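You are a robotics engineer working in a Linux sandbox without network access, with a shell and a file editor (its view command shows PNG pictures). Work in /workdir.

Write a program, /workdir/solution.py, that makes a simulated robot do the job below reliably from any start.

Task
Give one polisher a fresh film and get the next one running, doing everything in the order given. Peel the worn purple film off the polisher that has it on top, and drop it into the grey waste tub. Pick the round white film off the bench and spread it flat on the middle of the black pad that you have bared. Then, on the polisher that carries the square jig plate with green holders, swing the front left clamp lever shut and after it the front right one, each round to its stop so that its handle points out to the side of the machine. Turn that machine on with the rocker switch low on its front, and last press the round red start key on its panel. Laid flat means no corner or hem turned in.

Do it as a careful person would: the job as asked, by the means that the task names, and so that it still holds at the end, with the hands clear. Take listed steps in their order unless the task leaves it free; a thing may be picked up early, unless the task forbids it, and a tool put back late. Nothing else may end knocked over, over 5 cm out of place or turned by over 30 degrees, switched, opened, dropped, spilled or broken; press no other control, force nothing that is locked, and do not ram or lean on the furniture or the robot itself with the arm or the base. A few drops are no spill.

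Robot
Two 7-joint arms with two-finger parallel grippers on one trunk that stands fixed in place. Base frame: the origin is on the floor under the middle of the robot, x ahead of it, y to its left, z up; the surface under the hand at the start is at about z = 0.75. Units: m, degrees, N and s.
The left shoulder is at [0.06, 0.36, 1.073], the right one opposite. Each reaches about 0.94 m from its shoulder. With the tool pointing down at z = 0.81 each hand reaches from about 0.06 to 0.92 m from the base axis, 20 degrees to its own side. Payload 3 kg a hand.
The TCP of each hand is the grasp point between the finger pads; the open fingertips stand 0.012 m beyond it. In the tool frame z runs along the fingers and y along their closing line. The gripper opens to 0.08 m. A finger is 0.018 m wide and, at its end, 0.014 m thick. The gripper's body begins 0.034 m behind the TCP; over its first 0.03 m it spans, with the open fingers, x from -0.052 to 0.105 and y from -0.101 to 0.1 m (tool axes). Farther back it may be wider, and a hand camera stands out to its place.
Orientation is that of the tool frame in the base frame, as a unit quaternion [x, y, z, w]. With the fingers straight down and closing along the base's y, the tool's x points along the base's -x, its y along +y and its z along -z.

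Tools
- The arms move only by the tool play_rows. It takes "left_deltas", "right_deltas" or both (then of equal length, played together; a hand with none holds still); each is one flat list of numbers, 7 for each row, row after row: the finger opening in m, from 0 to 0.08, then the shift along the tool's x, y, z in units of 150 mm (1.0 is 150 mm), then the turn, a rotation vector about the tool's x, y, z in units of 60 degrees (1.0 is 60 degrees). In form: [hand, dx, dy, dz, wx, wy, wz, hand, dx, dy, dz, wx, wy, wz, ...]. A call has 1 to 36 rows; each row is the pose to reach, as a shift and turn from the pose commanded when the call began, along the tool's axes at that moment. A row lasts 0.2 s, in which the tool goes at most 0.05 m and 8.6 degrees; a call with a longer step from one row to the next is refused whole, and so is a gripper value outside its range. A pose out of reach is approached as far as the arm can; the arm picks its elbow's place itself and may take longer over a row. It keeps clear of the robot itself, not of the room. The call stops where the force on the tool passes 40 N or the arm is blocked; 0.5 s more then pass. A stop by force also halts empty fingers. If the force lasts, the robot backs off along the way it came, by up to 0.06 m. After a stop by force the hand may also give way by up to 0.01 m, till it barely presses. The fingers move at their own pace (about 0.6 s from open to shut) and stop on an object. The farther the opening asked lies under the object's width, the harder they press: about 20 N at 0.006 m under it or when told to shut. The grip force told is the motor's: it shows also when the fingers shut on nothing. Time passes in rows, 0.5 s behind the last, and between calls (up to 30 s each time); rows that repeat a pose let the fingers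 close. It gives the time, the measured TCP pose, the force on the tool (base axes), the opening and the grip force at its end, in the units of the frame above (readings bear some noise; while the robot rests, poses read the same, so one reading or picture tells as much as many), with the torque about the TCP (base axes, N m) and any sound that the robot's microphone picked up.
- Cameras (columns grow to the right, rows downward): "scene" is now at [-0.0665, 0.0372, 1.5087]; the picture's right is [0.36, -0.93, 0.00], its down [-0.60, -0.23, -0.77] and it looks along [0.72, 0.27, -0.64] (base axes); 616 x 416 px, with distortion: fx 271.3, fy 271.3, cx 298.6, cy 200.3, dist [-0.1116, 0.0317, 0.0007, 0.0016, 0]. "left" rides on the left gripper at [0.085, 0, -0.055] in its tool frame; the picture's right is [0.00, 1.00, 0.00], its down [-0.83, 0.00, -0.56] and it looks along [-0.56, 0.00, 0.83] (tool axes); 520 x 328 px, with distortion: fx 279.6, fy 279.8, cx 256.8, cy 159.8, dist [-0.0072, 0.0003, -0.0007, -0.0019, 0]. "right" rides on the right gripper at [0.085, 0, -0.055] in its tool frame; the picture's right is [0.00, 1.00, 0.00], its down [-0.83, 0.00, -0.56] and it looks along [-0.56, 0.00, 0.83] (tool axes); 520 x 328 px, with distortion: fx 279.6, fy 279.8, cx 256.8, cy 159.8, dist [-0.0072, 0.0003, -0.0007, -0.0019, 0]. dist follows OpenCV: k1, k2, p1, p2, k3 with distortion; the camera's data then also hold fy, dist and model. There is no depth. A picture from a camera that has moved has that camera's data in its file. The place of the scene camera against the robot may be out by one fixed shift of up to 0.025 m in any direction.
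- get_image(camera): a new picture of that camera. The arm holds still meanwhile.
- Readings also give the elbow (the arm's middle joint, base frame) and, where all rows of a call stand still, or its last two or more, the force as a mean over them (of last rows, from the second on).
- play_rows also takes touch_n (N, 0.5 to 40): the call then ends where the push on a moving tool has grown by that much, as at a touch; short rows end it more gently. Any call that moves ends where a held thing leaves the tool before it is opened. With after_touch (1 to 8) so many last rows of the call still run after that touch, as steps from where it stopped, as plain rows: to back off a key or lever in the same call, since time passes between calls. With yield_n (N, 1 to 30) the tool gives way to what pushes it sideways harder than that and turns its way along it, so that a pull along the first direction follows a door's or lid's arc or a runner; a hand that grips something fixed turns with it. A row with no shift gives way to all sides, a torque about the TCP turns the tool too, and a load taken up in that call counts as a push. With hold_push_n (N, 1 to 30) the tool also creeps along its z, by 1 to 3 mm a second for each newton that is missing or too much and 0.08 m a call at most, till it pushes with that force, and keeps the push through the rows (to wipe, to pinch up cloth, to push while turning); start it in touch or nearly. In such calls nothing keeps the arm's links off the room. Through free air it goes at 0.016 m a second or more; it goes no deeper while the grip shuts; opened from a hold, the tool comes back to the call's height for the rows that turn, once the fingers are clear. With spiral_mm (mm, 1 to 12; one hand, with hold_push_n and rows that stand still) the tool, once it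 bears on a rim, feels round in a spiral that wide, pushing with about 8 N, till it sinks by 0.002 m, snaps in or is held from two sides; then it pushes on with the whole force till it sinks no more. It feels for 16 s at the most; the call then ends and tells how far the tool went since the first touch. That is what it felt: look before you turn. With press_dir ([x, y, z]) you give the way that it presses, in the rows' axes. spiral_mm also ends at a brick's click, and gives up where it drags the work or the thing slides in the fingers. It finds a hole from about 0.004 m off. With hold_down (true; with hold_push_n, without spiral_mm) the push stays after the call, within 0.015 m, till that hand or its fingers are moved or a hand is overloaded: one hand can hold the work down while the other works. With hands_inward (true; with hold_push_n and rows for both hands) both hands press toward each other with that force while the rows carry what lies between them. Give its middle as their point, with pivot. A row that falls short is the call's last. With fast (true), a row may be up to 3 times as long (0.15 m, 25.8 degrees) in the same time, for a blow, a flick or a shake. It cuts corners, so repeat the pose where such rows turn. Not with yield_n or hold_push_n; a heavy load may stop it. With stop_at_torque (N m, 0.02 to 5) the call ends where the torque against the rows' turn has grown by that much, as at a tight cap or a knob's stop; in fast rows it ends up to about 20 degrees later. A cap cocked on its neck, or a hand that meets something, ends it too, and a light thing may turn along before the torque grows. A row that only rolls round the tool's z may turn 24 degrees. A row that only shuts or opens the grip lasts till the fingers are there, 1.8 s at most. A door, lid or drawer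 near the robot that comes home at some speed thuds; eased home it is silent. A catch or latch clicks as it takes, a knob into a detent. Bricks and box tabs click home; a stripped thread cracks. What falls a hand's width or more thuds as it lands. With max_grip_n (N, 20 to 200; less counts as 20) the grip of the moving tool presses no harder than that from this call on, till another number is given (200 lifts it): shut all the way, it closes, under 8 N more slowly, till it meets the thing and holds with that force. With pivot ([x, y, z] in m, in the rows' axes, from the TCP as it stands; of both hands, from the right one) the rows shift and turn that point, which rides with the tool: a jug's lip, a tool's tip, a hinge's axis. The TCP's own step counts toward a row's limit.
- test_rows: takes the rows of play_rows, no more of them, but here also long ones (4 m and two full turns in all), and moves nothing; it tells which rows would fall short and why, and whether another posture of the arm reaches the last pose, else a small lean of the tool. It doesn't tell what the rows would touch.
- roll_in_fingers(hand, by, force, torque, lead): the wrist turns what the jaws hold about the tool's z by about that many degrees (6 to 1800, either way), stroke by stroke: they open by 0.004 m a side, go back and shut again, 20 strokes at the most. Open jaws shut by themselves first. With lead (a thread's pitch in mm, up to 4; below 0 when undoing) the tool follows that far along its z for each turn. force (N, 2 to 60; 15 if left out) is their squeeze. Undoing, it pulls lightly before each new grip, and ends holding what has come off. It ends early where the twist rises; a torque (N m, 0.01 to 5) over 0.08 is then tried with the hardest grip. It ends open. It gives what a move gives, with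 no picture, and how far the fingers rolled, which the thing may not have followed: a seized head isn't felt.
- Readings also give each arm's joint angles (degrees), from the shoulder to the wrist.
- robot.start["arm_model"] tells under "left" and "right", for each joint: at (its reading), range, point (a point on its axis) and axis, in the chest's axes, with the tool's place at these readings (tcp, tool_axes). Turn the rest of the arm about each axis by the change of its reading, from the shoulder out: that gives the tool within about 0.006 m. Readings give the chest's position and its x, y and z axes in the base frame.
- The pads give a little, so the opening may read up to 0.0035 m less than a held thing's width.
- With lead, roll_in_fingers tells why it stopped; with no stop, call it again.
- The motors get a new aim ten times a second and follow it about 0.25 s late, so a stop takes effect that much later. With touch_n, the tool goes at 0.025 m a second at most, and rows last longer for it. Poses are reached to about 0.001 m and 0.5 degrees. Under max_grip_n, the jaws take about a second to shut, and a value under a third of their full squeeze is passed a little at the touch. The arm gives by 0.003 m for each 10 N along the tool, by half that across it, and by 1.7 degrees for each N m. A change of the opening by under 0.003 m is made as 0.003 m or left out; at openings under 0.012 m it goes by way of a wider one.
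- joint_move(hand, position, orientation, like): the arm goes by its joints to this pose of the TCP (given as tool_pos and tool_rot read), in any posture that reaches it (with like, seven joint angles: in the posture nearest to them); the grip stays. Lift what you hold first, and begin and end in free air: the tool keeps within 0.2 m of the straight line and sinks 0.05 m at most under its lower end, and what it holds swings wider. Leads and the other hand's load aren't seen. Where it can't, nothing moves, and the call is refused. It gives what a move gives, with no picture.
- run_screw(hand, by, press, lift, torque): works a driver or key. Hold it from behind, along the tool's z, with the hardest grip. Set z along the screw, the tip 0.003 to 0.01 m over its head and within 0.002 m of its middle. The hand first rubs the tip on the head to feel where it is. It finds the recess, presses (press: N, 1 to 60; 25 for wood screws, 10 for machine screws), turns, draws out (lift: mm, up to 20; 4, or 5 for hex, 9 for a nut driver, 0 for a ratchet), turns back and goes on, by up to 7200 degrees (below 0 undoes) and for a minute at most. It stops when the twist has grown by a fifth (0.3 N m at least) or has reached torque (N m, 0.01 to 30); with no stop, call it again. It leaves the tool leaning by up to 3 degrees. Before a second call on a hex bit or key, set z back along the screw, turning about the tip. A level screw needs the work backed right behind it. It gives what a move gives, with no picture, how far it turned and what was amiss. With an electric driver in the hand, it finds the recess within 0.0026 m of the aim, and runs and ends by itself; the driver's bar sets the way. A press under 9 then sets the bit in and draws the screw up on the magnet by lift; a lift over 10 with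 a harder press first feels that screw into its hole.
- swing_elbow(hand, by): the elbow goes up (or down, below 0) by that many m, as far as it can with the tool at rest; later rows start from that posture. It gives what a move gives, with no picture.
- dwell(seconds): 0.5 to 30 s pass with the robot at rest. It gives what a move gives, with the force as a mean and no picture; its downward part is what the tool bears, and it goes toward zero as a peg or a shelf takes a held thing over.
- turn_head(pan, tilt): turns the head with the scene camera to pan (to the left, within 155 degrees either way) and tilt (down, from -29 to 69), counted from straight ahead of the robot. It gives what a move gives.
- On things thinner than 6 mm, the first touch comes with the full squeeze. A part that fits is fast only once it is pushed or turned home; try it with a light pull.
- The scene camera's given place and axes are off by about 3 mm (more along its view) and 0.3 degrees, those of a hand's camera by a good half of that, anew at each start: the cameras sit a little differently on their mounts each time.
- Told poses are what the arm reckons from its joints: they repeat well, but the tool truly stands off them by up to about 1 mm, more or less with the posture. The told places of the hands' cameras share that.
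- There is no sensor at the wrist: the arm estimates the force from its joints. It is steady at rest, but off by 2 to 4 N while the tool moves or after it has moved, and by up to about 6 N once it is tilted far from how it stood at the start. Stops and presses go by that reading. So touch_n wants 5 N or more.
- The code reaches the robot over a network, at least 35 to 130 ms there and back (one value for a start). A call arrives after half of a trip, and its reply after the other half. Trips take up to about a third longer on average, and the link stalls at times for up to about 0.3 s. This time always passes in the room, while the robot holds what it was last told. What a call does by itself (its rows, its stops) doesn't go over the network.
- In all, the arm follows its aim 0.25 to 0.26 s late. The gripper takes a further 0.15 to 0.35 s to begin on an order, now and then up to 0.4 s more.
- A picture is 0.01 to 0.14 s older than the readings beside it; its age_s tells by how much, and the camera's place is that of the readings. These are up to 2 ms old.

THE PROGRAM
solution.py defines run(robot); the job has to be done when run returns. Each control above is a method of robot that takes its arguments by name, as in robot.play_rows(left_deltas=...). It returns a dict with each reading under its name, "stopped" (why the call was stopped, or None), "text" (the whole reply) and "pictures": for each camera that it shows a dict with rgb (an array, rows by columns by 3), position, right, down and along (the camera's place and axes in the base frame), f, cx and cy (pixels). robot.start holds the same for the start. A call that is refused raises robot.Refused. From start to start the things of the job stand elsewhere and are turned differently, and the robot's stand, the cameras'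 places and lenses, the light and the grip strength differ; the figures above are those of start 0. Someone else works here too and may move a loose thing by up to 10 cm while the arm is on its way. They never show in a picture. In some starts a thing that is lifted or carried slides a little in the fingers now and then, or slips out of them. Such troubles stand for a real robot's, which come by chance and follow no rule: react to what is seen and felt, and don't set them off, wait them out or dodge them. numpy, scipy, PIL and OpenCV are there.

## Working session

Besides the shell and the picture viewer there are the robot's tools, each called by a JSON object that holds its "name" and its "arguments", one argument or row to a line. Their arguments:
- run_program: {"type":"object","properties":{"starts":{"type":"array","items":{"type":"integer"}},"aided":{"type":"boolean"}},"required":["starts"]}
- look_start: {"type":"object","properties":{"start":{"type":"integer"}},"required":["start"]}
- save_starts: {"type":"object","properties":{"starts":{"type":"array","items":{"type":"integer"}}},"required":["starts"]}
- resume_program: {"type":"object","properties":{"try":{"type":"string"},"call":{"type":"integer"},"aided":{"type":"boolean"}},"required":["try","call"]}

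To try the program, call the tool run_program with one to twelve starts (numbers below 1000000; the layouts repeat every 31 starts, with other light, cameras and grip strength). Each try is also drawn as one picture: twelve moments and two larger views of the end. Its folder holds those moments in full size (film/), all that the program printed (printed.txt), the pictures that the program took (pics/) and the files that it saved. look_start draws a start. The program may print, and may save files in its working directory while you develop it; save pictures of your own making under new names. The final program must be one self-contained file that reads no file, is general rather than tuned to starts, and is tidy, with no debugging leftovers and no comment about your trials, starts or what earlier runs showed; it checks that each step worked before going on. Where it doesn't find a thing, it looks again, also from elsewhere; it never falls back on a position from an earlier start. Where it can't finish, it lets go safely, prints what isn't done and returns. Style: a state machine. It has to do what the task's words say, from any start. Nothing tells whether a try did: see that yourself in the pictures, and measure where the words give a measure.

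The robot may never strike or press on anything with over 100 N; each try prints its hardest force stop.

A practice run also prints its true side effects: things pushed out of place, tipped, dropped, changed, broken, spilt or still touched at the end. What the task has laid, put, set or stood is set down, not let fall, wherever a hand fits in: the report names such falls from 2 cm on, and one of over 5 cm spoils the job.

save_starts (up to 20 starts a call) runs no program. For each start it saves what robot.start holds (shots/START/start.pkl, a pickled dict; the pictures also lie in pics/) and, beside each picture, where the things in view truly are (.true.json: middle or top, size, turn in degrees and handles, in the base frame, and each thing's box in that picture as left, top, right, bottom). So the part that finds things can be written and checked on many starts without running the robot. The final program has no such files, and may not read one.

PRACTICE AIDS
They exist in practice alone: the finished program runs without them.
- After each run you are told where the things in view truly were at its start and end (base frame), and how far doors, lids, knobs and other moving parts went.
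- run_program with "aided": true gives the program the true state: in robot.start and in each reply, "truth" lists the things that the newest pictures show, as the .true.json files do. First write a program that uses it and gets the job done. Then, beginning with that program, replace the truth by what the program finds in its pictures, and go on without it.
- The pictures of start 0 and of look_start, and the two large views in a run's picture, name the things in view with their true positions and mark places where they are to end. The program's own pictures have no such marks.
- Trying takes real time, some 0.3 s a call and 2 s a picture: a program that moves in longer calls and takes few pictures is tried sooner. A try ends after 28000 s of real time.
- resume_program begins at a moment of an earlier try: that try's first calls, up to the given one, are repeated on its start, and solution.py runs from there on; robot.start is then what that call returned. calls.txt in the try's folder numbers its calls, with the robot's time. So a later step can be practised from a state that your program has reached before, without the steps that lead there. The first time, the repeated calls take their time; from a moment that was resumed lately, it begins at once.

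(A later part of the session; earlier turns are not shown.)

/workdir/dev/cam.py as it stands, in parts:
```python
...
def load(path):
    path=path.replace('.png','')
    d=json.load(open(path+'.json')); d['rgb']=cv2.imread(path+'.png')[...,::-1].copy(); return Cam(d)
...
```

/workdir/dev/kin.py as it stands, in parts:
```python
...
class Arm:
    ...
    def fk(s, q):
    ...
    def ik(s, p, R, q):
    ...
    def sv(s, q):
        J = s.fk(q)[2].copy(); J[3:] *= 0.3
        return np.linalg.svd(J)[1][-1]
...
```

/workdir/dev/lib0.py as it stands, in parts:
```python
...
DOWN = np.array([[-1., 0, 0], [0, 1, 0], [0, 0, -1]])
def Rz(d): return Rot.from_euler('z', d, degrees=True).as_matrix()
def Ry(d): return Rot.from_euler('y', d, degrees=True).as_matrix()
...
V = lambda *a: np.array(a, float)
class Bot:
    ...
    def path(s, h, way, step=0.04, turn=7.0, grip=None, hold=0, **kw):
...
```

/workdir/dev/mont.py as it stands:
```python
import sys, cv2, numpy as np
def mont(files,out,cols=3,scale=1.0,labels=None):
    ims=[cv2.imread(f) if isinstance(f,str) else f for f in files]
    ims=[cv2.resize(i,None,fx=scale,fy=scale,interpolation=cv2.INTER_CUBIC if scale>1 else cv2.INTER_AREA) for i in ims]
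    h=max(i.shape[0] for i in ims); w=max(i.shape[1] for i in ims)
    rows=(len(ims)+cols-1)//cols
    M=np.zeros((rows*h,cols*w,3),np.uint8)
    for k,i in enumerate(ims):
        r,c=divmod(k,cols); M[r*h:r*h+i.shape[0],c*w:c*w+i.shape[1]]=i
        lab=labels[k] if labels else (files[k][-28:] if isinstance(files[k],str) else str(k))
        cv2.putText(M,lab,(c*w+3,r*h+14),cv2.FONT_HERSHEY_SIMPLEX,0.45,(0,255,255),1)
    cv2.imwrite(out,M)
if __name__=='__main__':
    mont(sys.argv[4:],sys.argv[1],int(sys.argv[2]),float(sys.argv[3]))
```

```bash
cd /workdir; cat dev/e8.py; cat dev/summ.py; python3 dev/summ.py; cat shots/0/pics/000_scene.true.json | head -150
```

```text
def film(b, near):
    return min(b.things('polishing film'), key=lambda t: np.linalg.norm(V(*t['centre'])-near))
def films(b, tag, near):
    t = film(b, near); oc=np.array(t['own_corners'])
    print('   ', tag, t['centre'], 'top', t['top_z'], [c[2] for c in t['own_corners']], t['lies_open'], 'w %.3f'%np.ptp(oc[:,1]), 'gap', b.last['left_finger_gap'], b.last['left_gripper_force'], 'z', b.last['left_tool_pos'][2], b.last['left_ft_force'][2], b.last['stopped'] or '')
    return V(*t['centre'])
def pinch(b, c, F, shuts, stages, tag=''):
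    R = DOWN
    p = c.copy(); p[2]=0.75
    b.move('left', p+V(0,0,0.04), R, grip=0.08, hold=2)
    b.move('left', p+V(0,0,0.016), R, step=0.012)
    b.move('left', None, None, hold=6, hold_push_n=F)
    for shut in shuts:
        b.move('left', None, None, grip=shut, hold=0, hold_push_n=F)
        films(b, tag, c)
    b.pic('left')
    for dz, g in stages:
        b.move('left', b.pose('left')[0]+V(0,0,dz), R); films(b, 'lift', c)
        b.move('left', None, None, grip=g); films(b, 'shut', c)
    b.pic('left')
    b.move('left', p+V(0,0,0.10), R, step=0.006, hold=2)
    b.pic('left'); films(b, tag+' up', c)
    b.note(b.r.dwell(seconds=4)); films(b, tag+' wait', c)
    b.move('left', p+V(0,0,0.05), R, step=0.008); films(b, tag+' down', c)
    b.move('left', None, None, grip=0.08, hold=1); films(b, tag+' open', c)
    b.move('left', p+V(0,0,0.08), DOWN, step=0.012, hold=2); b.pic('left'); return films(b, tag+' after', c)
def run(robot):
    b = Bot(robot)
    fs = sorted([V(*t['centre']) for t in b.things('polishing film')], key=lambda p: p[2]); w, seat = fs[0], fs[-1]
    b.path('left', [(V(w[0]-0.04,w[1],1.12),DOWN),(w+V(0,0,0.06),DOWN)])
    w = pinch(b, w, 5, (0.072,0.064,0.056), [(0.003,0.049),(0.003,0.042),(0.003,0.035)], tag='A')
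    w = pinch(b, w, 5, (0.072,0.064,0.056,0.048), [(0.004,0.033)], tag='B')
import pickle, json, numpy as np, glob
for s in range(40):
    st=pickle.load(open(f'shots/{s}/start.pkl','rb'))
    th={}
    things=[]
    for c in ['scene','left','right']:
        for t in json.load(open(f'shots/{s}/pics/000_{c}.true.json'))['things']:
            k=(t['name'],tuple(t.get('centre',t.get('top'))))
            if k not in th: th[k]=t
    g=lambda n:[t for k,t in th.items() if k[0]==n]
    print(s,'L',st['left_tool_pos'],'R',st['right_tool_pos'],st['left_tool_rot'],st['head pan, tilt'], st['chest position'])
    print('   films',[t['centre'] for t in g('polishing film')],'tub',[(t['centre'],t['yaw'],t['size']) for t in g('waste water tub')])
    print('   seat',[(t['top'],t['yaw']) for t in g('first polisher pad seat')],'jig',[(t['centre'],t['yaw']) for t in g('green-holder polishing jig')], 'sw',[(t['centre'],t['now']) for t in g('mains switch')],'lev',[t['now'] for t in g('front left clamp lever')+g('front right clamp lever')])
0 L [0.5856, 0.3539, 1.2779] R [0.5123, -0.1353, 1.3405] [0.0, 1.0, 0.0, 0.0] [20.8, 39.8] [-0.0001, -0.0001, 1.073]
   films [[0.762, 0.419, 1.019], [0.49, 0.4, 0.75]] tub [([0.478, 0.047, 0.8], 105.0, [0.16, 0.13, 0.1])]
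   seat [([0.762, 0.419, 1.019], -90.0)] jig [([0.761, -0.073, 1.029], -91.0)] sw [([0.589, -0.152, 0.785], -12.0)] lev [115.0, 115.0, 115.0, 112.0]
1 L [0.5084, 0.2886, 1.3443] R [0.5918, -0.1784, 1.2916] [0.001, 1.0, 0.0, -0.001] [16.3, 35.1] [0.0, -0.0001, 1.0732]
   films [[0.762, 0.469, 1.019], [0.49, 0.45, 0.75]] tub [([0.455, 0.167, 0.8], -83.0, [0.16, 0.13, 0.1])]
   seat [([0.762, 0.469, 1.019], -90.0)] jig [([0.761, -0.023, 1.029], -91.0)] sw [([0.589, -0.102, 0.785], -12.0)] lev [115.0, 115.0, 115.0, 112.0]
2 L [0.5862, 0.3683, 1.334] R [0.4675, -0.1286, 1.2873] [0.0, 1.0, 0.0, 0.0] [1.8, 45.8] [-0.0, 0.0001, 1.0731]
   films [[0.612, 0.419, 1.019], [0.34, 0.4, 0.75]] tub [([0.309, 0.083, 0.8], 88.0, [0.16, 0.13, 0.1])]
   seat [([0.612, 0.419, 1.019], -90.0)] jig [([0.611, -0.072, 1.029], -91.0)] sw [([0.439, -0.152, 0.785], -12.0)] lev [115.0, 115.0, 115.0, 112.0]
3 L [0.4521, 0.1769, 1.3443] R [0.4669, -0.1344, 1.2722] [0.0, 1.0, 0.0, 0.0] [16.2, 37.7] [-0.0001, -0.0001, 1.0732]
   films [[0.712, 0.369, 1.019], [0.44, 0.35, 0.75]] tub [([0.427, 0.15, 0.8], -90.0, [0.16, 0.13, 0.1])]
   seat [([0.712, 0.369, 1.019], -90.0)] jig [([0.711, -0.122, 1.029], -91.0)] sw [([0.539, -0.202, 0.785], -12.0)] lev [115.0, 115.0, 112.0]
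4 L [0.4703, 0.3209, 1.2862] R [0.4693, -0.1244, 1.2913] [0.0, 1.0, 0.001, -0.001] [11.5, 38.5] [0.0001, 0.0, 1.0731]
   films [[0.712, 0.419, 1.019], [0.44, 0.4, 0.75]] tub [([0.403, 0.146, 0.8], -88.0, [0.16, 0.13, 0.1])]
   seat [([0.712, 0.419, 1.019], -90.0)] jig [([0.711, -0.072, 1.029], -91.0)] sw [([0.539, -0.152, 0.785], -12.0)] lev [115.0, 115.0, 115.0, 112.0]
5 L [0.554, 0.3143, 1.336] R [0.6085, -0.1672, 1.2746] [0.0, 1.0, 0.0, 0.0] [6.8, 48.4] [0.0001, 0.0001, 1.0731]
   films [[0.662, 0.419, 1.019], [0.39, 0.4, 0.75]] tub [([0.359, 0.064, 0.8], 3.0, [0.16, 0.13, 0.1])]
   seat [([0.662, 0.419, 1.019], -90.0)] jig [([0.661, -0.073, 1.029], -91.0)] sw [([0.489, -0.152, 0.785], -12.0)] lev [115.0, 115.0, 115.0, 112.0]
6 L [0.5664, 0.3662, 1.2723] R [0.4935, -0.2005, 1.2967] [0.0, 1.0, 0.0, 0.0] [16.7, 42.2] [0.0, 0.0001, 1.0731]
   films [[0.762, 0.419, 1.019], [0.49, 0.4, 0.75]] tub [([0.462, -0.021, 0.8], -72.0, [0.16, 0.13, 0.1])]
   seat [([0.762, 0.419, 1.019], -90.0)] jig [([0.761, -0.072, 1.029], -91.0)] sw [([0.589, -0.152, 0.785], -12.0)] lev [115.0, 115.0, 115.0, 112.0]
7 L [0.5591, 0.2263, 1.3025] R [0.603, -0.2711, 1.3097] [0.0, 1.0, 0.0, 0.0] [3.7, 43.9] [0.0002, 0.0, 1.0731]
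   films [[0.712, 0.369, 1.019], [0.44, 0.35, 0.75]] tub [([0.42, 0.086, 0.8], -10.0, [0.16, 0.13, 0.1])]
   seat [([0.712, 0.369, 1.019], -90.0)] jig [([0.711, -0.122, 1.029], -91.0)] sw [([0.539, -0.202, 0.785], -12.0)] lev [115.0, 115.0, 115.0, 112.0]
8 L [0.5674, 0.3759, 1.3308] R [0.4552, -0.1672, 1.2923] [0.0, 1.0, 0.0, -0.001] [4.8, 49.6] [-0.0, -0.0001, 1.073]
   films [[0.612, 0.419, 1.019], [0.34, 0.4, 0.75]] tub [([0.325, 0.145, 0.8], 77.0, [0.16, 0.13, 0.1])]
   seat [([0.612, 0.419, 1.019], -90.0)] jig [([0.611, -0.072, 1.029], -91.0)] sw [([0.439, -0.152, 0.785], -12.0)] lev [115.0, 115.0, 115.0, 112.0]
9 L [0.4607, 0.359, 1.2592] R [0.4748, -0.0983, 1.3275] [-0.001, 1.0, 0.001, 0.0] [23.8, 36.6] [-0.0001, -0.0, 1.073]
   films [[0.712, 0.469, 1.019], [0.44, 0.45, 0.75]] tub [([0.421, 0.17, 0.8], -6.0, [0.16, 0.13, 0.1])]
   seat [([0.712, 0.469, 1.019], -90.0)] jig [([0.711, -0.023, 1.029], -91.0)] sw [([0.539, -0.102, 0.785], -12.0)] lev [115.0, 115.0, 115.0, 112.0]
10 L [0.4868, 0.2862, 1.2624] R [0.479, -0.0703, 1.3162] [0.0, 1.0, 0.0, 0.0] [11.2, 45.2] [-0.0001, -0.0, 1.0728]
   films [[0.762, 0.469, 1.019], [0.49, 0.45, 0.75]] tub [([0.475, 0.176, 0.8], -78.0, [0.16, 0.13, 0.1])]
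   seat [([0.762, 0.469, 1.019], -90.0)] jig [([0.761, -0.022, 1.029], -91.0)] sw [([0.589, -0.102, 0.785], -12.0)] lev [115.0, 115.0, 115.0, 112.0]
11 L [0.443, 0.2696, 1.3459] R [0.4595, -0.1552, 1.2886] [-0.003, 1.0, -0.001, 0.0] [16.7, 38.8] [-0.0001, -0.0001, 1.073]
   films [[0.712, 0.419, 1.019], [0.44, 0.4, 0.75]] tub [([0.413, 0.23, 0.8], 79.0, [0.16, 0.13, 0.1])]
   seat [([0.712, 0.419, 1.019], -90.0)] jig [([0.711, -0.072, 1.029], -91.0)] sw [([0.539, -0.152, 0.785], -12.0)] lev [115.0, 115.0, 115.0, 112.0]
12 L [0.5283, 0.3504, 1.3409] R [0.5365, -0.1756, 1.336] [0.0, 1.0, 0.0, 0.0] [8.2, 38.4] [0.0001, -0.0, 1.0732]
   films [[0.812, 0.419, 1.019], [0.54, 0.4, 0.75]] tub [([0.525, 0.062, 0.8], -3.0, [0.16, 0.13, 0.1])]
   seat [([0.812, 0.419, 1.019], -90.0)] jig [([0.811, -0.073, 1.029], -91.0)] sw [([0.639, -0.152, 0.785], -12.0)] lev [115.0, 115.0, 115.0, 112.0]
13 L [0.5644, 0.4039, 1.3443] R [0.4798, -0.0729, 1.2797] [0.0, 1.0, 0.0, 0.0] [19.9, 36.4] [-0.0, -0.0001, 1.0731]
   films [[0.712, 0.469, 1.019], [0.44, 0.45, 0.75]] tub [([0.426, 0.297, 0.8], 1.0, [0.16, 0.13, 0.1])]
   seat [([0.712, 0.469, 1.019], -90.0)] jig [([0.711, -0.022, 1.029], -91.0)] sw [([0.539, -0.102, 0.785], -12.0)] lev [115.0, 115.0, 115.0, 112.0]
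14 L [0.4634, 0.3181, 1.3374] R [0.5244, -0.1205, 1.3347] [0.0, 1.0, 0.0, 0.0] [8.0, 47.0] [-0.0001, -0.0001, 1.073]
   films [[0.712, 0.469, 1.019], [0.44, 0.45, 0.75]] tub [([0.411, 0.208, 0.8], -3.0, [0.16, 0.13, 0.1])]
   seat [([0.712, 0.469, 1.019], -90.0)] jig [([0.711, -0.023, 1.029], -91.0)] sw [([0.539, -0.102, 0.785], -12.0)] lev [115.0, 115.0, 115.0, 112.0]
15 L [0.574, 0.3047, 1.2538] R [0.4731, -0.1065, 1.3558] [0.0, 1.0, 0.0, 0.0] [23.2, 36.7] [-0.0, 0.0002, 1.0732]
   films [[0.762, 0.469, 1.019], [0.49, 0.45, 0.75]] tub [([0.481, 0.157, 0.8], -91.0, [0.16, 0.13, 0.1])]
   seat [([0.762, 0.469, 1.019], -90.0)] jig [] sw [([0.589, -0.102, 0.785], -12.0)] lev [115.0, 115.0, 115.0, 112.0]
16 L [0.5937, 0.3578, 1.2545] R [0.4756, -0.0939, 1.3091] [0.0, 1.0, 0.001, 0.0] [18.5, 36.1] [-0.0, 0.0001, 1.073]
   films [[0.712, 0.419, 1.019], [0.44, 0.4, 0.75]] tub [([0.421, 0.194, 0.8], 93.0, [0.16, 0.13, 0.1])]
   seat [([0.712, 0.419, 1.019], -90.0)] jig [([0.711, -0.072, 1.029], -91.0)] sw [([0.539, -0.152, 0.785], -12.0)] lev [115.0, 115.0, 115.0, 112.0]
17 L [0.4188, 0.3473, 1.2612] R [0.4683, -0.1269, 1.3436] [0.0, 1.0, 0.001, 0.001] [7.0, 41.7] [-0.0001, 0.0, 1.0731]
   films [[0.712, 0.469, 1.019], [0.44, 0.45, 0.75]] tub [([0.426, 0.205, 0.8], -172.0, [0.16, 0.13, 0.1])]
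   seat [([0.712, 0.469, 1.019], -90.0)] jig [([0.711, -0.023, 1.029], -91.0)] sw [([0.539, -0.102, 0.785], -12.0)] lev [115.0, 115.0, 115.0, 112.0]
18 L [0.4948, 0.3433, 1.2708] R [0.4732, -0.1054, 1.2705] [0.0, 1.0, 0.0, 0.0] [17.6, 39.5] [0.0001, 0.0001, 1.0729]
   films [[0.712, 0.419, 1.019], [0.44, 0.4, 0.75]] tub [([0.425, 0.137, 0.8], 4.0, [0.16, 0.13, 0.1])]
   seat [([0.712, 0.419, 1.019], -90.0)] jig [([0.711, -0.072, 1.029], -91.0)] sw [([0.539, -0.152, 0.785], -12.0)] lev [115.0, 115.0, 115.0, 112.0]
19 L [0.5133, 0.3418, 1.277] R [0.4715, -0.1137, 1.3104] [0.0, 1.0, 0.0, 0.0] [9.5, 36.3] [0.0, 0.0001, 1.073]
   films [[0.762, 0.469, 1.019], [0.49, 0.45, 0.75]] tub [([0.469, 0.193, 0.8], -65.0, [0.16, 0.13, 0.1])]
   seat [([0.762, 0.469, 1.019], -90.0)] jig [([0.761, -0.022, 1.029], -91.0)] sw [([0.589, -0.102, 0.785], -12.0)] lev [115.0, 115.0, 115.0, 112.0]
20 L [0.4946, 0.1997, 1.289] R [0.5365, -0.2508, 1.3067] [0.0, 1.0, 0.0, 0.0] [3.6, 48.9] [0.0, 0.0, 1.0732]
   films [[0.712, 0.369, 1.019], [0.44, 0.35, 0.75]] tub [([0.42, 0.169, 0.8], -17.0, [0.16, 0.13, 0.1])]
   seat [([0.712, 0.369, 1.019], -90.0)] jig [([0.711, -0.123, 1.029], -91.0)] sw [([0.539, -0.202, 0.785], -12.0)] lev [115.0, 115.0, 115.0, 112.0]
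21 L [0.4711, 0.2363, 1.262] R [0.502, -0.1261, 1.3187] [0.001, 1.0, 0.0, 0.001] [15.0, 39.0] [-0.0, -0.0001, 1.073]
   films [[0.662, 0.419, 1.019], [0.39, 0.4, 0.75]] tub [([0.369, 0.157, 0.8], -70.0, [0.16, 0.13, 0.1])]
   seat [([0.662, 0.419, 1.019], -90.0)] jig [([0.661, -0.073, 1.029], -91.0)] sw [([0.489, -0.152, 0.785], -12.0)] lev [115.0, 115.0, 115.0, 112.0]
22 L [0.48, 0.4309, 1.2658] R [0.4776, -0.0845, 1.3301] [0.0, 1.0, 0.0, 0.0] [18.3, 47.6] [-0.0001, 0.0001, 1.073]
   films [[0.562, 0.469, 1.019], [0.29, 0.45, 0.75]] tub [([0.265, 0.184, 0.8], -104.0, [0.16, 0.13, 0.1])]
   seat [([0.562, 0.469, 1.019], -90.0)] jig [([0.561, -0.022, 1.029], -91.0)] sw [([0.389, -0.102, 0.785], -12.0)] lev [115.0, 115.0, 115.0, 112.0]
23 L [0.5573, 0.3697, 1.3537] R [0.4705, -0.1175, 1.278] [0.0, 1.0, 0.0, 0.0] [6.1, 45.2] [-0.0001, -0.0, 1.073]
   films [[0.762, 0.469, 1.019], [0.49, 0.45, 0.75]] tub [([0.461, 0.249, 0.8], 89.0, [0.16, 0.13, 0.1])]
   seat [([0.762, 0.469, 1.019], -90.0)] jig [([0.761, -0.023, 1.029], -91.0)] sw [([0.589, -0.102, 0.785], -12.0)] lev [115.0, 115.0, 115.0, 112.0]
24 L [0.531, 0.3837, 1.26] R [0.5205, -0.1654, 1.3151] [0.0, 1.0, 0.0, 0.0] [12.3, 50.0] [0.0, -0.0001, 1.073]
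   films [[0.612, 0.419, 1.019], [0.34, 0.4, 0.75]] tub [([0.325, 0.164, 0.8], -92.0, [0.16, 0.13, 0.1])]
   seat [([0.612, 0.419, 1.019], -90.0)] jig [([0.611, -0.072, 1.029], -91.0)] sw [([0.439, -0.152, 0.785], -12.0)] lev [115.0, 115.0, 115.0, 112.0]
25 L [0.52, 0.2487, 1.3426] R [0.5292, -0.1194, 1.3362] [0.001, 1.0, 0.0, 0.0] [9.4, 46.8] [-0.0, 0.0002, 1.073]
   films [[0.712, 0.419, 1.019], [0.44, 0.4, 0.75]] tub [([0.431, 0.134, 0.8], -96.0, [0.16, 0.13, 0.1])]
   seat [([0.712, 0.419, 1.019], -90.0)] jig [([0.711, -0.073, 1.029], -91.0)] sw [([0.539, -0.152, 0.785], -12.0)] lev [115.0, 115.0, 115.0, 112.0]
26 L [0.4722, 0.2511, 1.281] R [0.536, -0.1579, 1.2834] [0.0, 1.0, 0.0, 0.0] [15.4, 37.8] [-0.0, 0.0001, 1.0729]
   films [[0.762, 0.469, 1.019], [0.49, 0.45, 0.75]] tub [([0.46, 0.127, 0.8], 87.0, [0.16, 0.13, 0.1])]
   seat [([0.762, 0.469, 1.019], -90.0)] jig [([0.761, -0.023, 1.029], -91.0)] sw [([0.589, -0.102, 0.785], -12.0)] lev [115.0, 115.0, 115.0, 112.0]
27 L [0.4988, 0.3845, 1.3138] R [0.4768, -0.0902, 1.3192] [0.0, 1.0, 0.0, 0.0] [19.0, 48.4] [0.0, -0.0, 1.0728]
   films [[0.662, 0.469, 1.019], [0.39, 0.45, 0.75]] tub [([0.366, 0.163, 0.8], -74.0, [0.16, 0.13, 0.1])]
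   seat [([0.662, 0.469, 1.019], -90.0)] jig [([0.661, -0.023, 1.029], -91.0)] sw [([0.489, -0.102, 0.785], -12.0)] lev [115.0, 115.0, 115.0, 112.0]
28 L [0.5415, 0.3494, 1.3139] R [0.4681, -0.1287, 1.32] [0.0, 1.0, 0.0, 0.0] [3.3, 35.3] [0.0, 0.0001, 1.073]
   films [[0.812, 0.419, 1.019], [0.54, 0.4, 0.75]] tub [([0.506, 0.198, 0.8], -92.0, [0.16, 0.13, 0.1])]
   seat [([0.812, 0.419, 1.019], -90.0)] jig [] sw [([0.639, -0.152, 0.785], -12.0)] lev [115.0, 115.0, 115.0, 112.0]
29 L [0.4462, 0.3314, 1.2987] R [0.4852, -0.1678, 1.3175] [0.0, 1.0, 0.0, 0.0] [13.1, 48.0] [-0.0001, -0.0, 1.073]
   films [[0.612, 0.419, 1.019], [0.34, 0.4, 0.75]] tub [([0.306, 0.154, 0.8], 180.0, [0.16, 0.13, 0.1])]
   seat [([0.612, 0.419, 1.019], -90.0)] jig [([0.611, -0.072, 1.029], -91.0)] sw [([0.439, -0.152, 0.785], -12.0)] lev [115.0, 115.0, 115.0, 112.0]
30 L [0.5081, 0.2033, 1.3213] R [0.5547, -0.1701, 1.2553] [0.0, 1.0, 0.0, 0.0] [13.5, 46.9] [-0.0001, 0.0001, 1.073]
   films [[0.762, 0.369, 1.019], [0.49, 0.35, 0.75]] tub [([0.468, 0.009, 0.8], -117.0, [0.16, 0.13, 0.1])]
   seat [([0.762, 0.369, 1.019], -90.0)] jig [([0.761, -0.122, 1.029], -91.0)] sw [([0.589, -0.202, 0.785], -12.0)] lev [115.0, 115.0, 115.0, 112.0]
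31 L [0.5179, 0.3434, 1.2551] R [0.4696, -0.122, 1.2775] [0.0, 1.0, 0.0, 0.0] [3.9, 47.1] [-0.0001, 0.0, 1.0732]
   films [[0.762, 0.419, 1.019], [0.49, 0.4, 0.75]] tub [([0.478, 0.047, 0.8], 105.0, [0.16, 0.13, 0.1])]
   seat [([0.762, 0.419, 1.019], -90.0)] jig [([0.761, -0.072, 1.029], -91.0)] sw [([0.589, -0.152, 0.785], -12.0)] lev [115.0, 115.0, 115.0, 112.0]
32 L [0.4666, 0.3248, 1.2731] R [0.4977, -0.1281, 1.3408] [0.0, 1.0, 0.0, 0.0] [11.2, 39.5] [-0.0, 0.0, 1.073]
   films [[0.762, 0.469, 1.019], [0.49, 0.45, 0.75]] tub [([0.455, 0.167, 0.8], -83.0, [0.16, 0.13, 0.1])]
   seat [([0.762, 0.469, 1.019], -90.0)] jig [([0.761, -0.022, 1.029], -91.0)] sw [([0.589, -0.102, 0.785], -12.0)] lev [115.0, 115.0, 115.0, 112.0]
33 L [0.453, 0.3167, 1.2616] R [0.5031, -0.1106, 1.3477] [0.0, 1.0, 0.0, 0.0] [14.0, 46.0] [0.0002, -0.0001, 1.0731]
   films [[0.612, 0.419, 1.019], [0.34, 0.4, 0.75]] tub [([0.309, 0.083, 0.8], 88.0, [0.16, 0.13, 0.1])]
   seat [([0.612, 0.419, 1.019], -90.0)] jig [([0.611, -0.073, 1.029], -91.0)] sw [([0.439, -0.152, 0.785], -12.0)] lev [115.0, 115.0, 115.0, 112.0]
34 L [0.5022, 0.2629, 1.3173] R [0.4532, -0.1729, 1.3202] [-0.001, 1.0, 0.0, 0.0] [3.7, 36.1] [-0.0002, -0.0001, 1.0729]
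   films [[0.712, 0.369, 1.019], [0.44, 0.35, 0.75]] tub [([0.427, 0.15, 0.8], -90.0, [0.16, 0.13, 0.1])]
   seat [([0.712, 0.369, 1.019], -90.0)] jig [([0.711, -0.122, 1.029], -91.0)] sw [([0.539, -0.202, 0.785], -12.0)] lev [115.0, 115.0, 115.0, 112.0]
35 L [0.5938, 0.3244, 1.2974] R [0.4819, -0.183, 1.3544] [0.001, 1.0, 0.0, -0.001] [13.1, 37.5] [-0.0001, 0.0002, 1.073]
   films [[0.712, 0.419, 1.019], [0.44, 0.4, 0.75]] tub [([0.403, 0.146, 0.8], -88.0, [0.16, 0.13, 0.1])]
   seat [([0.712, 0.419, 1.019], -90.0)] jig [([0.711, -0.073, 1.029], -91.0)] sw [([0.539, -0.152, 0.785], -12.0)] lev [115.0, 115.0, 115.0, 112.0]
36 L [0.498, 0.2612, 1.3349] R [0.5774, -0.1176, 1.2886] [0.001, 1.0, 0.0, 0.0] [5.2, 49.4] [-0.0002, -0.0001, 1.073]
   films [[0.662, 0.419, 1.019], [0.39, 0.4, 0.75]] tub [([0.359, 0.064, 0.8], 3.0, [0.16, 0.13, 0.1])]
   seat [([0.662, 0.419, 1.019], -90.0)] jig [([0.661, -0.072, 1.029], -91.0)] sw [([0.489, -0.152, 0.785], -12.0)] lev [115.0, 115.0, 115.0, 112.0]
37 L [0.568, 0.368, 1.3] R [0.5541, -0.1862, 1.3101] [0.0, 1.0, 0.0, 0.001] [16.5, 46.0] [0.0002, -0.0, 1.0729]
   films [[0.762, 0.419, 1.019], [0.49, 0.4, 0.75]] tub [([0.462, -0.021, 0.8], -72.0, [0.16, 0.13, 0.1])]
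   seat [([0.762, 0.419, 1.019], -90.0)] jig [([0.761, -0.072, 1.029], -91.0)] sw [([0.589, -0.152, 0.785], -12.0)] lev [115.0, 115.0, 115.0, 112.0]
38 L [0.501, 0.2818, 1.2983] R [0.5315, -0.1507, 1.2961] [0.0, 1.0, 0.0, -0.001] [11.0, 45.0] [-0.0, 0.0, 1.073]
   films [[0.712, 0.369, 1.019], [0.44, 0.35, 0.75]] tub [([0.42, 0.086, 0.8], -10.0, [0.16, 0.13, 0.1])]
   seat [([0.712, 0.369, 1.019], -90.0)] jig [([0.711, -0.122, 1.029], -91.0)] sw [([0.539, -0.202, 0.785], -12.0)] lev [115.0, 115.0, 115.0, 112.0]
39 L [0.522, 0.3164, 1.2506] R [0.549, -0.1615, 1.299] [0.0, 1.0, 0.0, 0.0] [16.3, 48.8] [-0.0, -0.0, 1.0731]
   films [[0.612, 0.419, 1.019], [0.34, 0.4, 0.75]] tub [([0.325, 0.145, 0.8], 77.0, [0.16, 0.13, 0.1])]
   seat [([0.612, 0.419, 1.019], -90.0)] jig [([0.611, -0.072, 1.029], -91.0)] sw [([0.439, -0.152, 0.785], -12.0)] lev [115.0, 115.0, 115.0, 112.0]
{"time_s": 0.0, "things": [{"name": "polishing film", "centre": [0.762, 0.419, 1.019], "corners": [[0.823, 0.435, 1.019], [0.746, 0.48, 1.019], [0.701, 0.402, 1.019], [0.778, 0.358, 1.019]], "top_z": 1.019, "own_corners": [[0.717, 0.464, 1.019], [0.717, 0.374, 1.019], [0.807, 0.374, 1.019], [0.807, 0.464, 1.019]], "lies_open": 1.0, "box": [266, 136, 300, 153]}, {"name": "waste water tub", "centre": [0.478, 0.047, 0.8], "size": [0.16, 0.13, 0.1], "yaw": 105.0, "tilt": 0, "foot_top_z": [0.75, 0.85], "box": [334, 239, 392, 293]}, {"name": "polishing film", "centre": [0.49, 0.4, 0.75], "corners": [[0.551, 0.383, 0.75], [0.507, 0.461, 0.75], [0.429, 0.416, 0.75], [0.474, 0.339, 0.75]], "top_z": 0.75, "own_corners": [[0.445, 0.445, 0.75], [0.445, 0.355, 0.75], [0.535, 0.355, 0.75], [0.535, 0.445, 0.75]], "lies_open": 1.0, "box": [244, 232, 279, 259]}, {"name": "first polisher pad seat", "top": [0.762, 0.419, 1.019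], "size": [0.136, 0.136], "yaw": -90.0}, {"name": "front left clamp lever", "centre": [0.658, 0.014, 1.043], "handles": [[0.637, -0.007, 1.051]], "moves": "turns", "axis": [0.0, 0.0, 1.0], "pivot": [0.668, 0.023, 1.03], "now": 115.0, "shut_open": [0.0, 115.0], "box": [381, 170, 404, 182]}, {"name": "front right clamp lever", "centre": [0.652, -0.162, 1.043], "handles": [[0.625, -0.152, 1.051]], "moves": "turns", "axis": [0.0, 0.0, -1.0], "pivot": [0.666, -0.165, 1.03], "now": 115.0, "shut_open": [0.0, 115.0], "box": [448, 183, 462, 195]}, {"name": "mains switch", "centre": [0.589, -0.152, 0.785], "handles": [[0.585, -0.152, 0.785]], "moves": "turns", "axis": [0.0, 0.0, 1.0], "pivot": [0.589, -0.152, 0.785], "now": -12.0, "shut_open": [-12.0, 12.0], "box": [419, 258, 427, 263]}, {"name": "start key", "centre": [0.609, -0.125, 0.87], "handles": [[0.608, -0.125, 0.87]], "moves": "slides", "axis": [0.91, -0.01, -0.43], "now": -0.0, "shut_open": [0.0, 0.001], "box": [420, 234, 426, 240]}, {"name": "front right clamp lever", "centre": [0.647, 0.324, 1.043], "handles": [[0.619, 0.332, 1.051]], "moves": "turns", "axis": [0.0, 0.0, -1.0], "pivot": [0.661, 0.322, 1.03], "now": 112.0, "shut_open": [0.0, 115.0], "box": [288, 154, 307, 163]}, {"name": "front left clamp lever", "centre": [0.651, 0.501, 1.043], "handles": [[0.631, 0.48, 1.051]], "moves": "turns", "axis": [0.0, 0.0, 1.0], "pivot": [0.661, 0.51, 1.03], "now": 115.0, "shut_open": [0.0, 115.0], "box": [243, 144, 255, 153]}, {"name": "rubber polishing pad", "centre": [0.762, 0.419, 1.016], "size": [0.135, 0.135, 0.005], "yaw": -90.0, "tilt": 0, "foot_top_z": [1.014, 1.019], "box": [266, 136, 301, 154]}, {"name": "platen", "centre": [0.762, 0.419, 1.008], "moves": "turns", "axis": [0.0, 0.0, 1.0], "pivot": [0.762, 0.419, 0.986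], "now": -0.0, "shut_open": [0.0, 360.0], "box": [264, 142, 303, 158]}, {"name": "back right clamp lever", "centre": [0.863, 0.325, 1.043], "handles": [[0.889, 0.336, 1.051]], "moves": "turns", "axis": [0.0, 0.0, 1.0], "pivot": [0.849, 0.322, 1.03], "now": 115.0, "shut_open": [0.0, 115.0], "box": [312, 123, 322, 138]}, {"name": "back left clamp lever", "centre": [0.861, 0.502, 1.043], "handles": [[0.883, 0.484, 1.051]], "moves": "turns", "axis": [0.0, 0.0, -1.0], "pivot": [0.849, 0.51, 1.03], "now": 115.0, "shut_open": [0.0, 115.0], "box": [264, 119, 283, 130]}, {"name": "green-holder polishing jig", "centre": [0.761, -0.073, 1.029], "size": [0.18, 0.18, 0.017], "yaw": -91.0, "tilt": 0, "foot_top_z": [1.021, 1.038], "box": [392, 150, 451, 191]}, {"name": "start key", "centre": [0.604, 0.361, 0.87], "handles": [[0.603, 0.361, 0.87]], "moves": "slides", "axis": [0.91, 0.0, -0.43], "now": -0.0, "shut_open": [0.0, 0.001]}]}
```

View /workdir/start0/pics/000_scene.png

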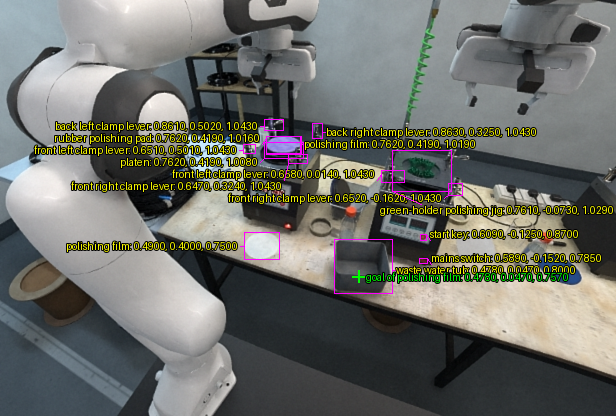

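```bash
cd /workdir; ls runs/003_start0/pics runs/004_start0/pics | grep png | tr '\n' ' '; python3 dev/mont.py dev/m1.png 3 1.0 $(ls runs/003_start0/pics/*.png | head -12); python3 - <<'E'
import pickle
st=pickle.load(open('/workdir/shots/0/start.pkl','rb'))
for h in ('left','right'):
    print(h, st['arm_model'][h])
print(st['pictures']['scene'].keys())
E
```

```text
000_left.png 000_right.png 000_scene.png 002_left.png 004_left.png 007_left.png 009_right.png 011_right.png 014_right.png 016_right.png 019_left.png 020_scene.png 000_left.png 000_right.png 000_scene.png 006_left.png 007_right.png 011_left.png 012_right.png 014_left.png 015_right.png 017_left.png 018_right.png 021_left.png 022_right.png 024_left.png 025_right.png 027_left.png 028_right.png left {'at': [1.41, -4.91, -0.72, 93.8, -0.05, 91.11, 0.69], 'range': [[-164.0, 164.0], [-99.0, 99.0], [-164.0, 164.0], [6.0, 174.0], [-164.0, 164.0], [-33.0, 179.0], [-209.0, 119.0]], 'point': [[0.06, 0.36, 0.0], [0.06, 0.36, 0.0], [0.0329, 0.3607, 0.3148], [0.1151, 0.3597, 0.3219], [0.4974, 0.3551, 0.4119], [0.4974, 0.3551, 0.4119], [0.5854, 0.354, 0.3049]], 'axis': [[0.0, 0.0, -1.0], [0.0247, 0.9997, 0.0], [0.0856, -0.0021, -0.9963], [0.0121, 0.9999, -0.0011], [-0.9997, 0.0121, -0.0195], [0.0121, 0.9999, -0.0002], [-0.0001, 0.0002, 1.0]], 'slides': [False, False, False, False, False, False, False], 'tcp': [0.5854, 0.354, 0.2049], 'tool_axes': [[-1.0, 0.0, 0.0], [0.0, 1.0, -0.0002], [0.0001, -0.0002, -1.0]]}
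right {'at': [21.0, -4.9, 5.03, 84.16, 0.43, 100.72, 26.13], 'range': [[-164.0, 164.0], [-99.0, 99.0], [-164.0, 164.0], [6.0, 174.0], [-164.0, 164.0], [-33.0, 179.0], [-209.0, 119.0]], 'point': [[0.06, -0.36, 0.0], [0.06, -0.36, 0.0], [0.0348, -0.3697, 0.3148], [0.1086, -0.3336, 0.3219], [0.4334, -0.1738, 0.4743], [0.4334, -0.1738, 0.4743], [0.5124, -0.1351, 0.3673]], 'axis': [[0.0, 0.0, 1.0], [-0.3584, 0.9336, 0.0], [-0.0798, -0.0306, 0.9963], [-0.4386, 0.8986, -0.0075], [0.8824, 0.4323, 0.186], [-0.4399, 0.898, -0.0002], [0.0001, -0.0002, -1.0]], 'slides': [False, False, False, False, False, False, False], 'tcp': [0.5125, -0.1351, 0.2673], 'tool_axes': [[-1.0, 0.0005, -0.0001], [0.0005, 1.0, -0.0002], [0.0001, -0.0002, -1.0]]}
dict_keys(['position', 'right', 'down', 'along', 'f', 'cx', 'cy', 'fy', 'dist', 'model', 'age_s', 'rgb'])
```

View /workdir/dev/m1.png

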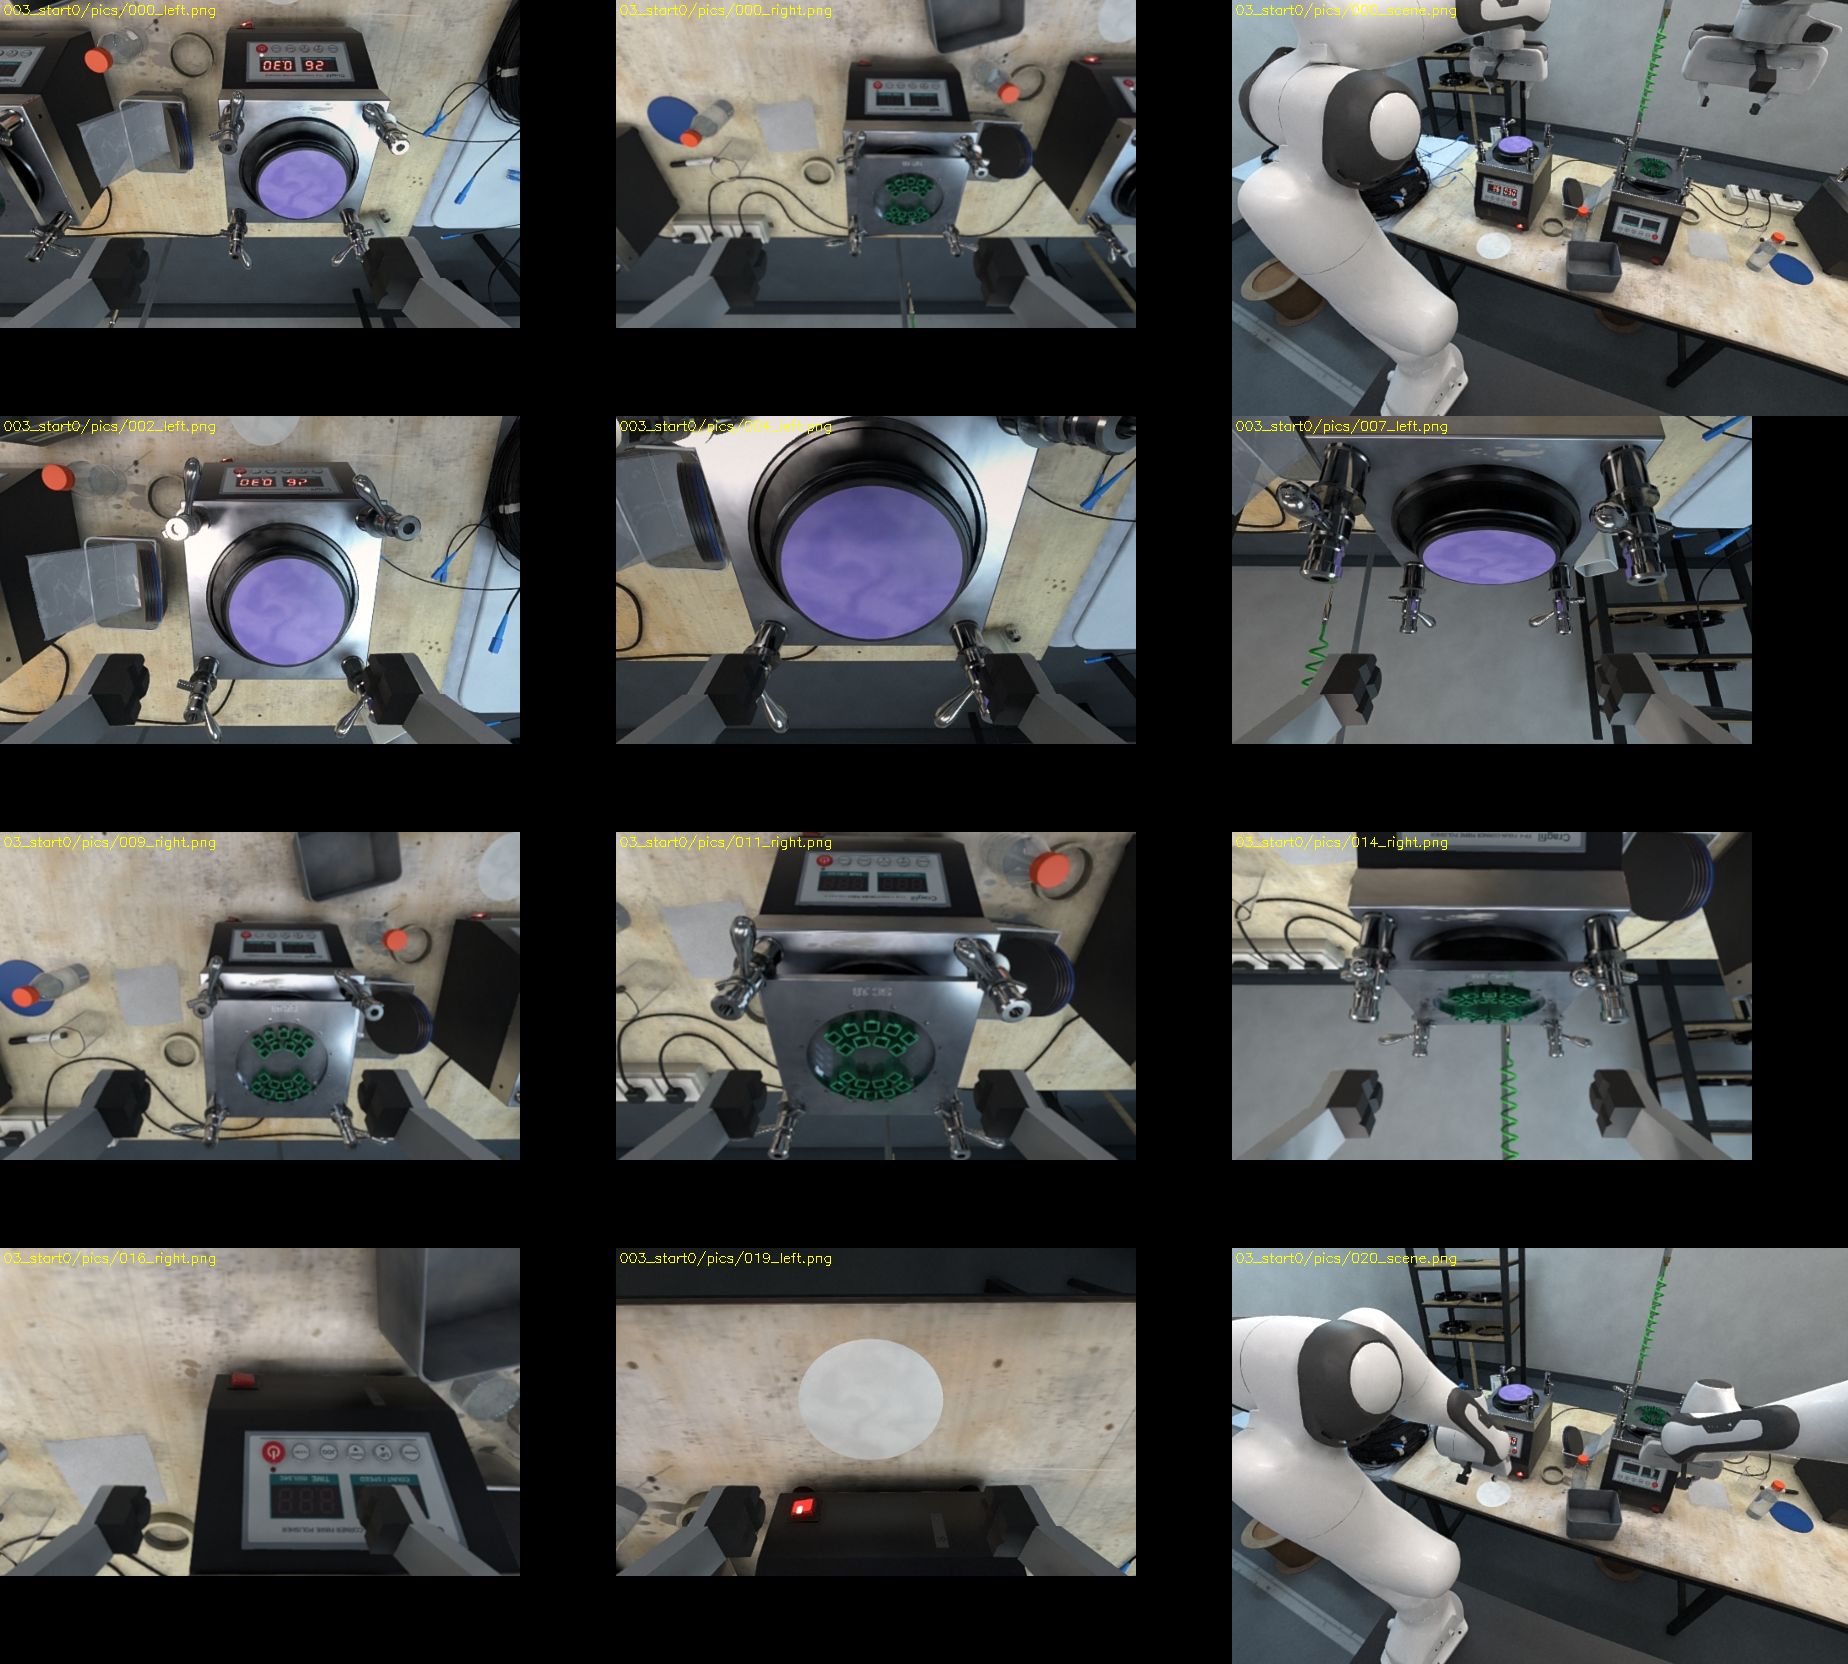

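```bash
cd /workdir; cat > dev/t3.py <<'E'
import sys; sys.path.insert(0,'dev')
from kin import *; from lib0 import *
np.set_printoptions(precision=2, suppress=True, linewidth=200)
st = pickle.load(open('shots/12/start.pkl', 'rb')); A = Arm(st, 'right'); rng=np.random.default_rng(0)
for rk in [(0.389,-0.102),(0.389,-0.202),(0.439,-0.152),(0.539,-0.202),(0.639,-0.152)]:
  for lean,yaw,z,dx,dy in [(35,0,0.787,0,0),(35,20,0.787,0,0),(35,35,0.787,0,0),(40,20,0.87,0.02,0.033)]:
    R=Rz(yaw)@Ry(-lean)@DOWN
    p=V(rk[0]-0.004+dx-0.025,rk[1]-0.006+dy,z)-R@V(-0.009,0.047,0.012)
    best=[]
    for k in range(60):
        q=A.ik(p,R,rng.uniform(A.lim[:,0],A.lim[:,1]))
        if q is None: continue
        P=A.fk(q)[3]
        m=np.degrees(np.minimum(q-A.lim[:,0],A.lim[:,1]-q)).min()
        best.append((min(m,25)+100*A.sv(q),m,q,P[3]))
    best.sort(key=lambda t:-t[0])
    print(rk,lean,yaw,len(best))
    for b in best[:2]: print('      m %.0f sv %.3f'%(b[1],A.sv(b[2])),np.degrees(b[2]).round(0),b[3])
E
python3 dev/t3.py
```

```text
(0.389, -0.102) 35 0 24
      m 18 sv 0.089 [141.  63. -57. 156. 133.  20. -33.] [-0.13 -0.12  1.17]
      m 17 sv 0.090 [144.  67. -57. 157. 130.  23. -28.] [-0.15 -0.12  1.16]
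(0.389, -0.102) 35 20 23
      m 16 sv 0.109 [-43. -62. 118. 158. 147.  33. -71.] [-0.11 -0.1   1.19]
      m 15 sv 0.110 [-40. -67. 118. 159. 146.  36. -65.] [-0.13 -0.11  1.16]
(0.389, -0.102) 35 35 12
      m 16 sv 0.113 [ 124.   48.  -66.  158.  148.   38. -104.] [-0.02 -0.1   1.26]
      m 15 sv 0.113 [ -54.  -50.  114.  159.  148.   39. -102.] [-0.03 -0.1   1.25]
(0.389, -0.102) 40 20 18
      m 18 sv 0.096 [-39. -47. 103. 156. 140.  19. -79.] [-0.08 -0.14  1.27]
      m 16 sv 0.094 [-36. -54. 103. 158. 136.  23. -70.] [-0.11 -0.14  1.24]
(0.389, -0.202) 35 0 18
      m 9 sv 0.106 [133.  59. -58. 165. 153.  27. -63.] [-0.09 -0.1   1.2 ]
      m 8 sv 0.108 [130.  55. -60. 164. 156.  24. -71.] [-0.06 -0.1   1.22]
(0.389, -0.202) 35 20 10
      m 7 sv 0.104 [ 121.   48.  -66.  167.  155.   39. -103.] [-0.01 -0.1   1.26]
      m 7 sv 0.104 [ 122.   50.  -66.  167.  155.   40. -101.] [-0.02 -0.1   1.25]
(0.389, -0.202) 35 35 12
      m 11 sv 0.085 [ -90.  -20.  118.  163.  148.   34. -146.] [ 0.13 -0.22  1.36]
      m 10 sv 0.085 [  96.   24.  -66.  164.  147.   36. -141.] [ 0.12 -0.19  1.35]
(0.389, -0.202) 40 20 10
      m 10 sv 0.067 [ -40.  -27.   82.  164.  154.   19. -123.] [ 0.01 -0.21  1.36]
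      m 9 sv 0.073 [ -40.  -31.   85.  165.  151.   21. -115.] [-0.01 -0.19  1.35]
(0.439, -0.152) 35 0 19
      m 19 sv 0.102 [128.  64. -60. 155. 141.  26. -53.] [-0.07 -0.08  1.18]
      m 18 sv 0.103 [-58. -57. 120. 153. 146.  21. -65.] [-0.03 -0.08  1.21]
(0.439, -0.152) 35 20 20
      m 16 sv 0.114 [121.  60. -65. 158. 147.  40. -86.] [-0.03 -0.07  1.2 ]
      m 16 sv 0.116 [-55. -66. 115. 158. 146.  43. -80.] [-0.05 -0.07  1.17]
(0.439, -0.152) 35 35 17
      m 18 sv 0.114 [  99.  -73. -117.  156. -142.   41.   62.] [ 0.18 -0.66  1.13]
      m 18 sv 0.114 [ 105.   42.  -65.  156.  142.   41. -117.] [ 0.07 -0.11  1.28]
(0.439, -0.152) 40 20 23
      m 20 sv 0.101 [ -54.  -37.  100.  154.  144.   21. -102.] [ 0.01 -0.15  1.32]
      m 19 sv 0.100 [127.  41. -80. 155. 142.  23. -97.] [-0.01 -0.14  1.3 ]
(0.539, -0.202) 35 0 28
      m 25 sv 0.105 [102.  62. -63. 145. 139.  30. -73.] [ 0.07 -0.06  1.19]
      m 20 sv 0.117 [-68. -79. 115. 148. 136.  42. -55.] [ 0.01 -0.04  1.1 ]
(0.539, -0.202) 35 20 20
      m 26 sv 0.128 [101.  68. -68. 148. 138.  51. -89.] [ 0.08 -0.05  1.16]
      m 24 sv 0.134 [-76. -75. 112. 149. 139.  56. -83.] [ 0.06 -0.04  1.12]
(0.539, -0.202) 35 35 17
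      m 29 sv 0.135 [ -89.  -59.  112.  145.  131.   56. -109.] [ 0.13 -0.07  1.21]
      m 30 sv 0.126 [  86.   50.  -64.  144.  130.   49. -114.] [ 0.15 -0.1   1.25]
(0.539, -0.202) 40 20 16
      m 27 sv 0.116 [-73. -58. 102. 147. 130.  43. -87.] [ 0.05 -0.07  1.23]
      m 28 sv 0.104 [ -75.   56.   76.  146. -131.   34.   81.] [ 0.21 -0.6   1.23]
(0.639, -0.152) 35 0 32
      m 26 sv 0.141 [ 121.  -73. -111.  132. -131.   57.   91.] [ 0.29 -0.59  1.14]
      m 26 sv 0.098 [ 95.  73. -64. 128. 124.  32. -54.] [ 0.11 -0.04  1.13]
(0.639, -0.152) 35 20 21
      m 31 sv 0.118 [-92. -68. 116. 128. 129.  43. -82.] [ 0.15 -0.06  1.16]
      m 22 sv 0.117 [ 118.  -77. -113.  128. -129.   43.   66.] [ 0.27 -0.6   1.12]
(0.639, -0.152) 35 35 30
      m 40 sv 0.123 [  78.   59.  -61.  125.  123.   47. -101.] [ 0.19 -0.09  1.2 ]
      m 41 sv 0.123 [-102.  -58.  120.  125.  123.   46. -101.] [ 0.19 -0.09  1.2 ]
(0.639, -0.152) 40 20 35
      m 29 sv 0.121 [-84. -70. 105. 128. 125.  45. -74.] [ 0.11 -0.05  1.16]
      m 36 sv 0.113 [-86. -63. 108. 128. 124.  41. -77.] [ 0.12 -0.06  1.19]
```

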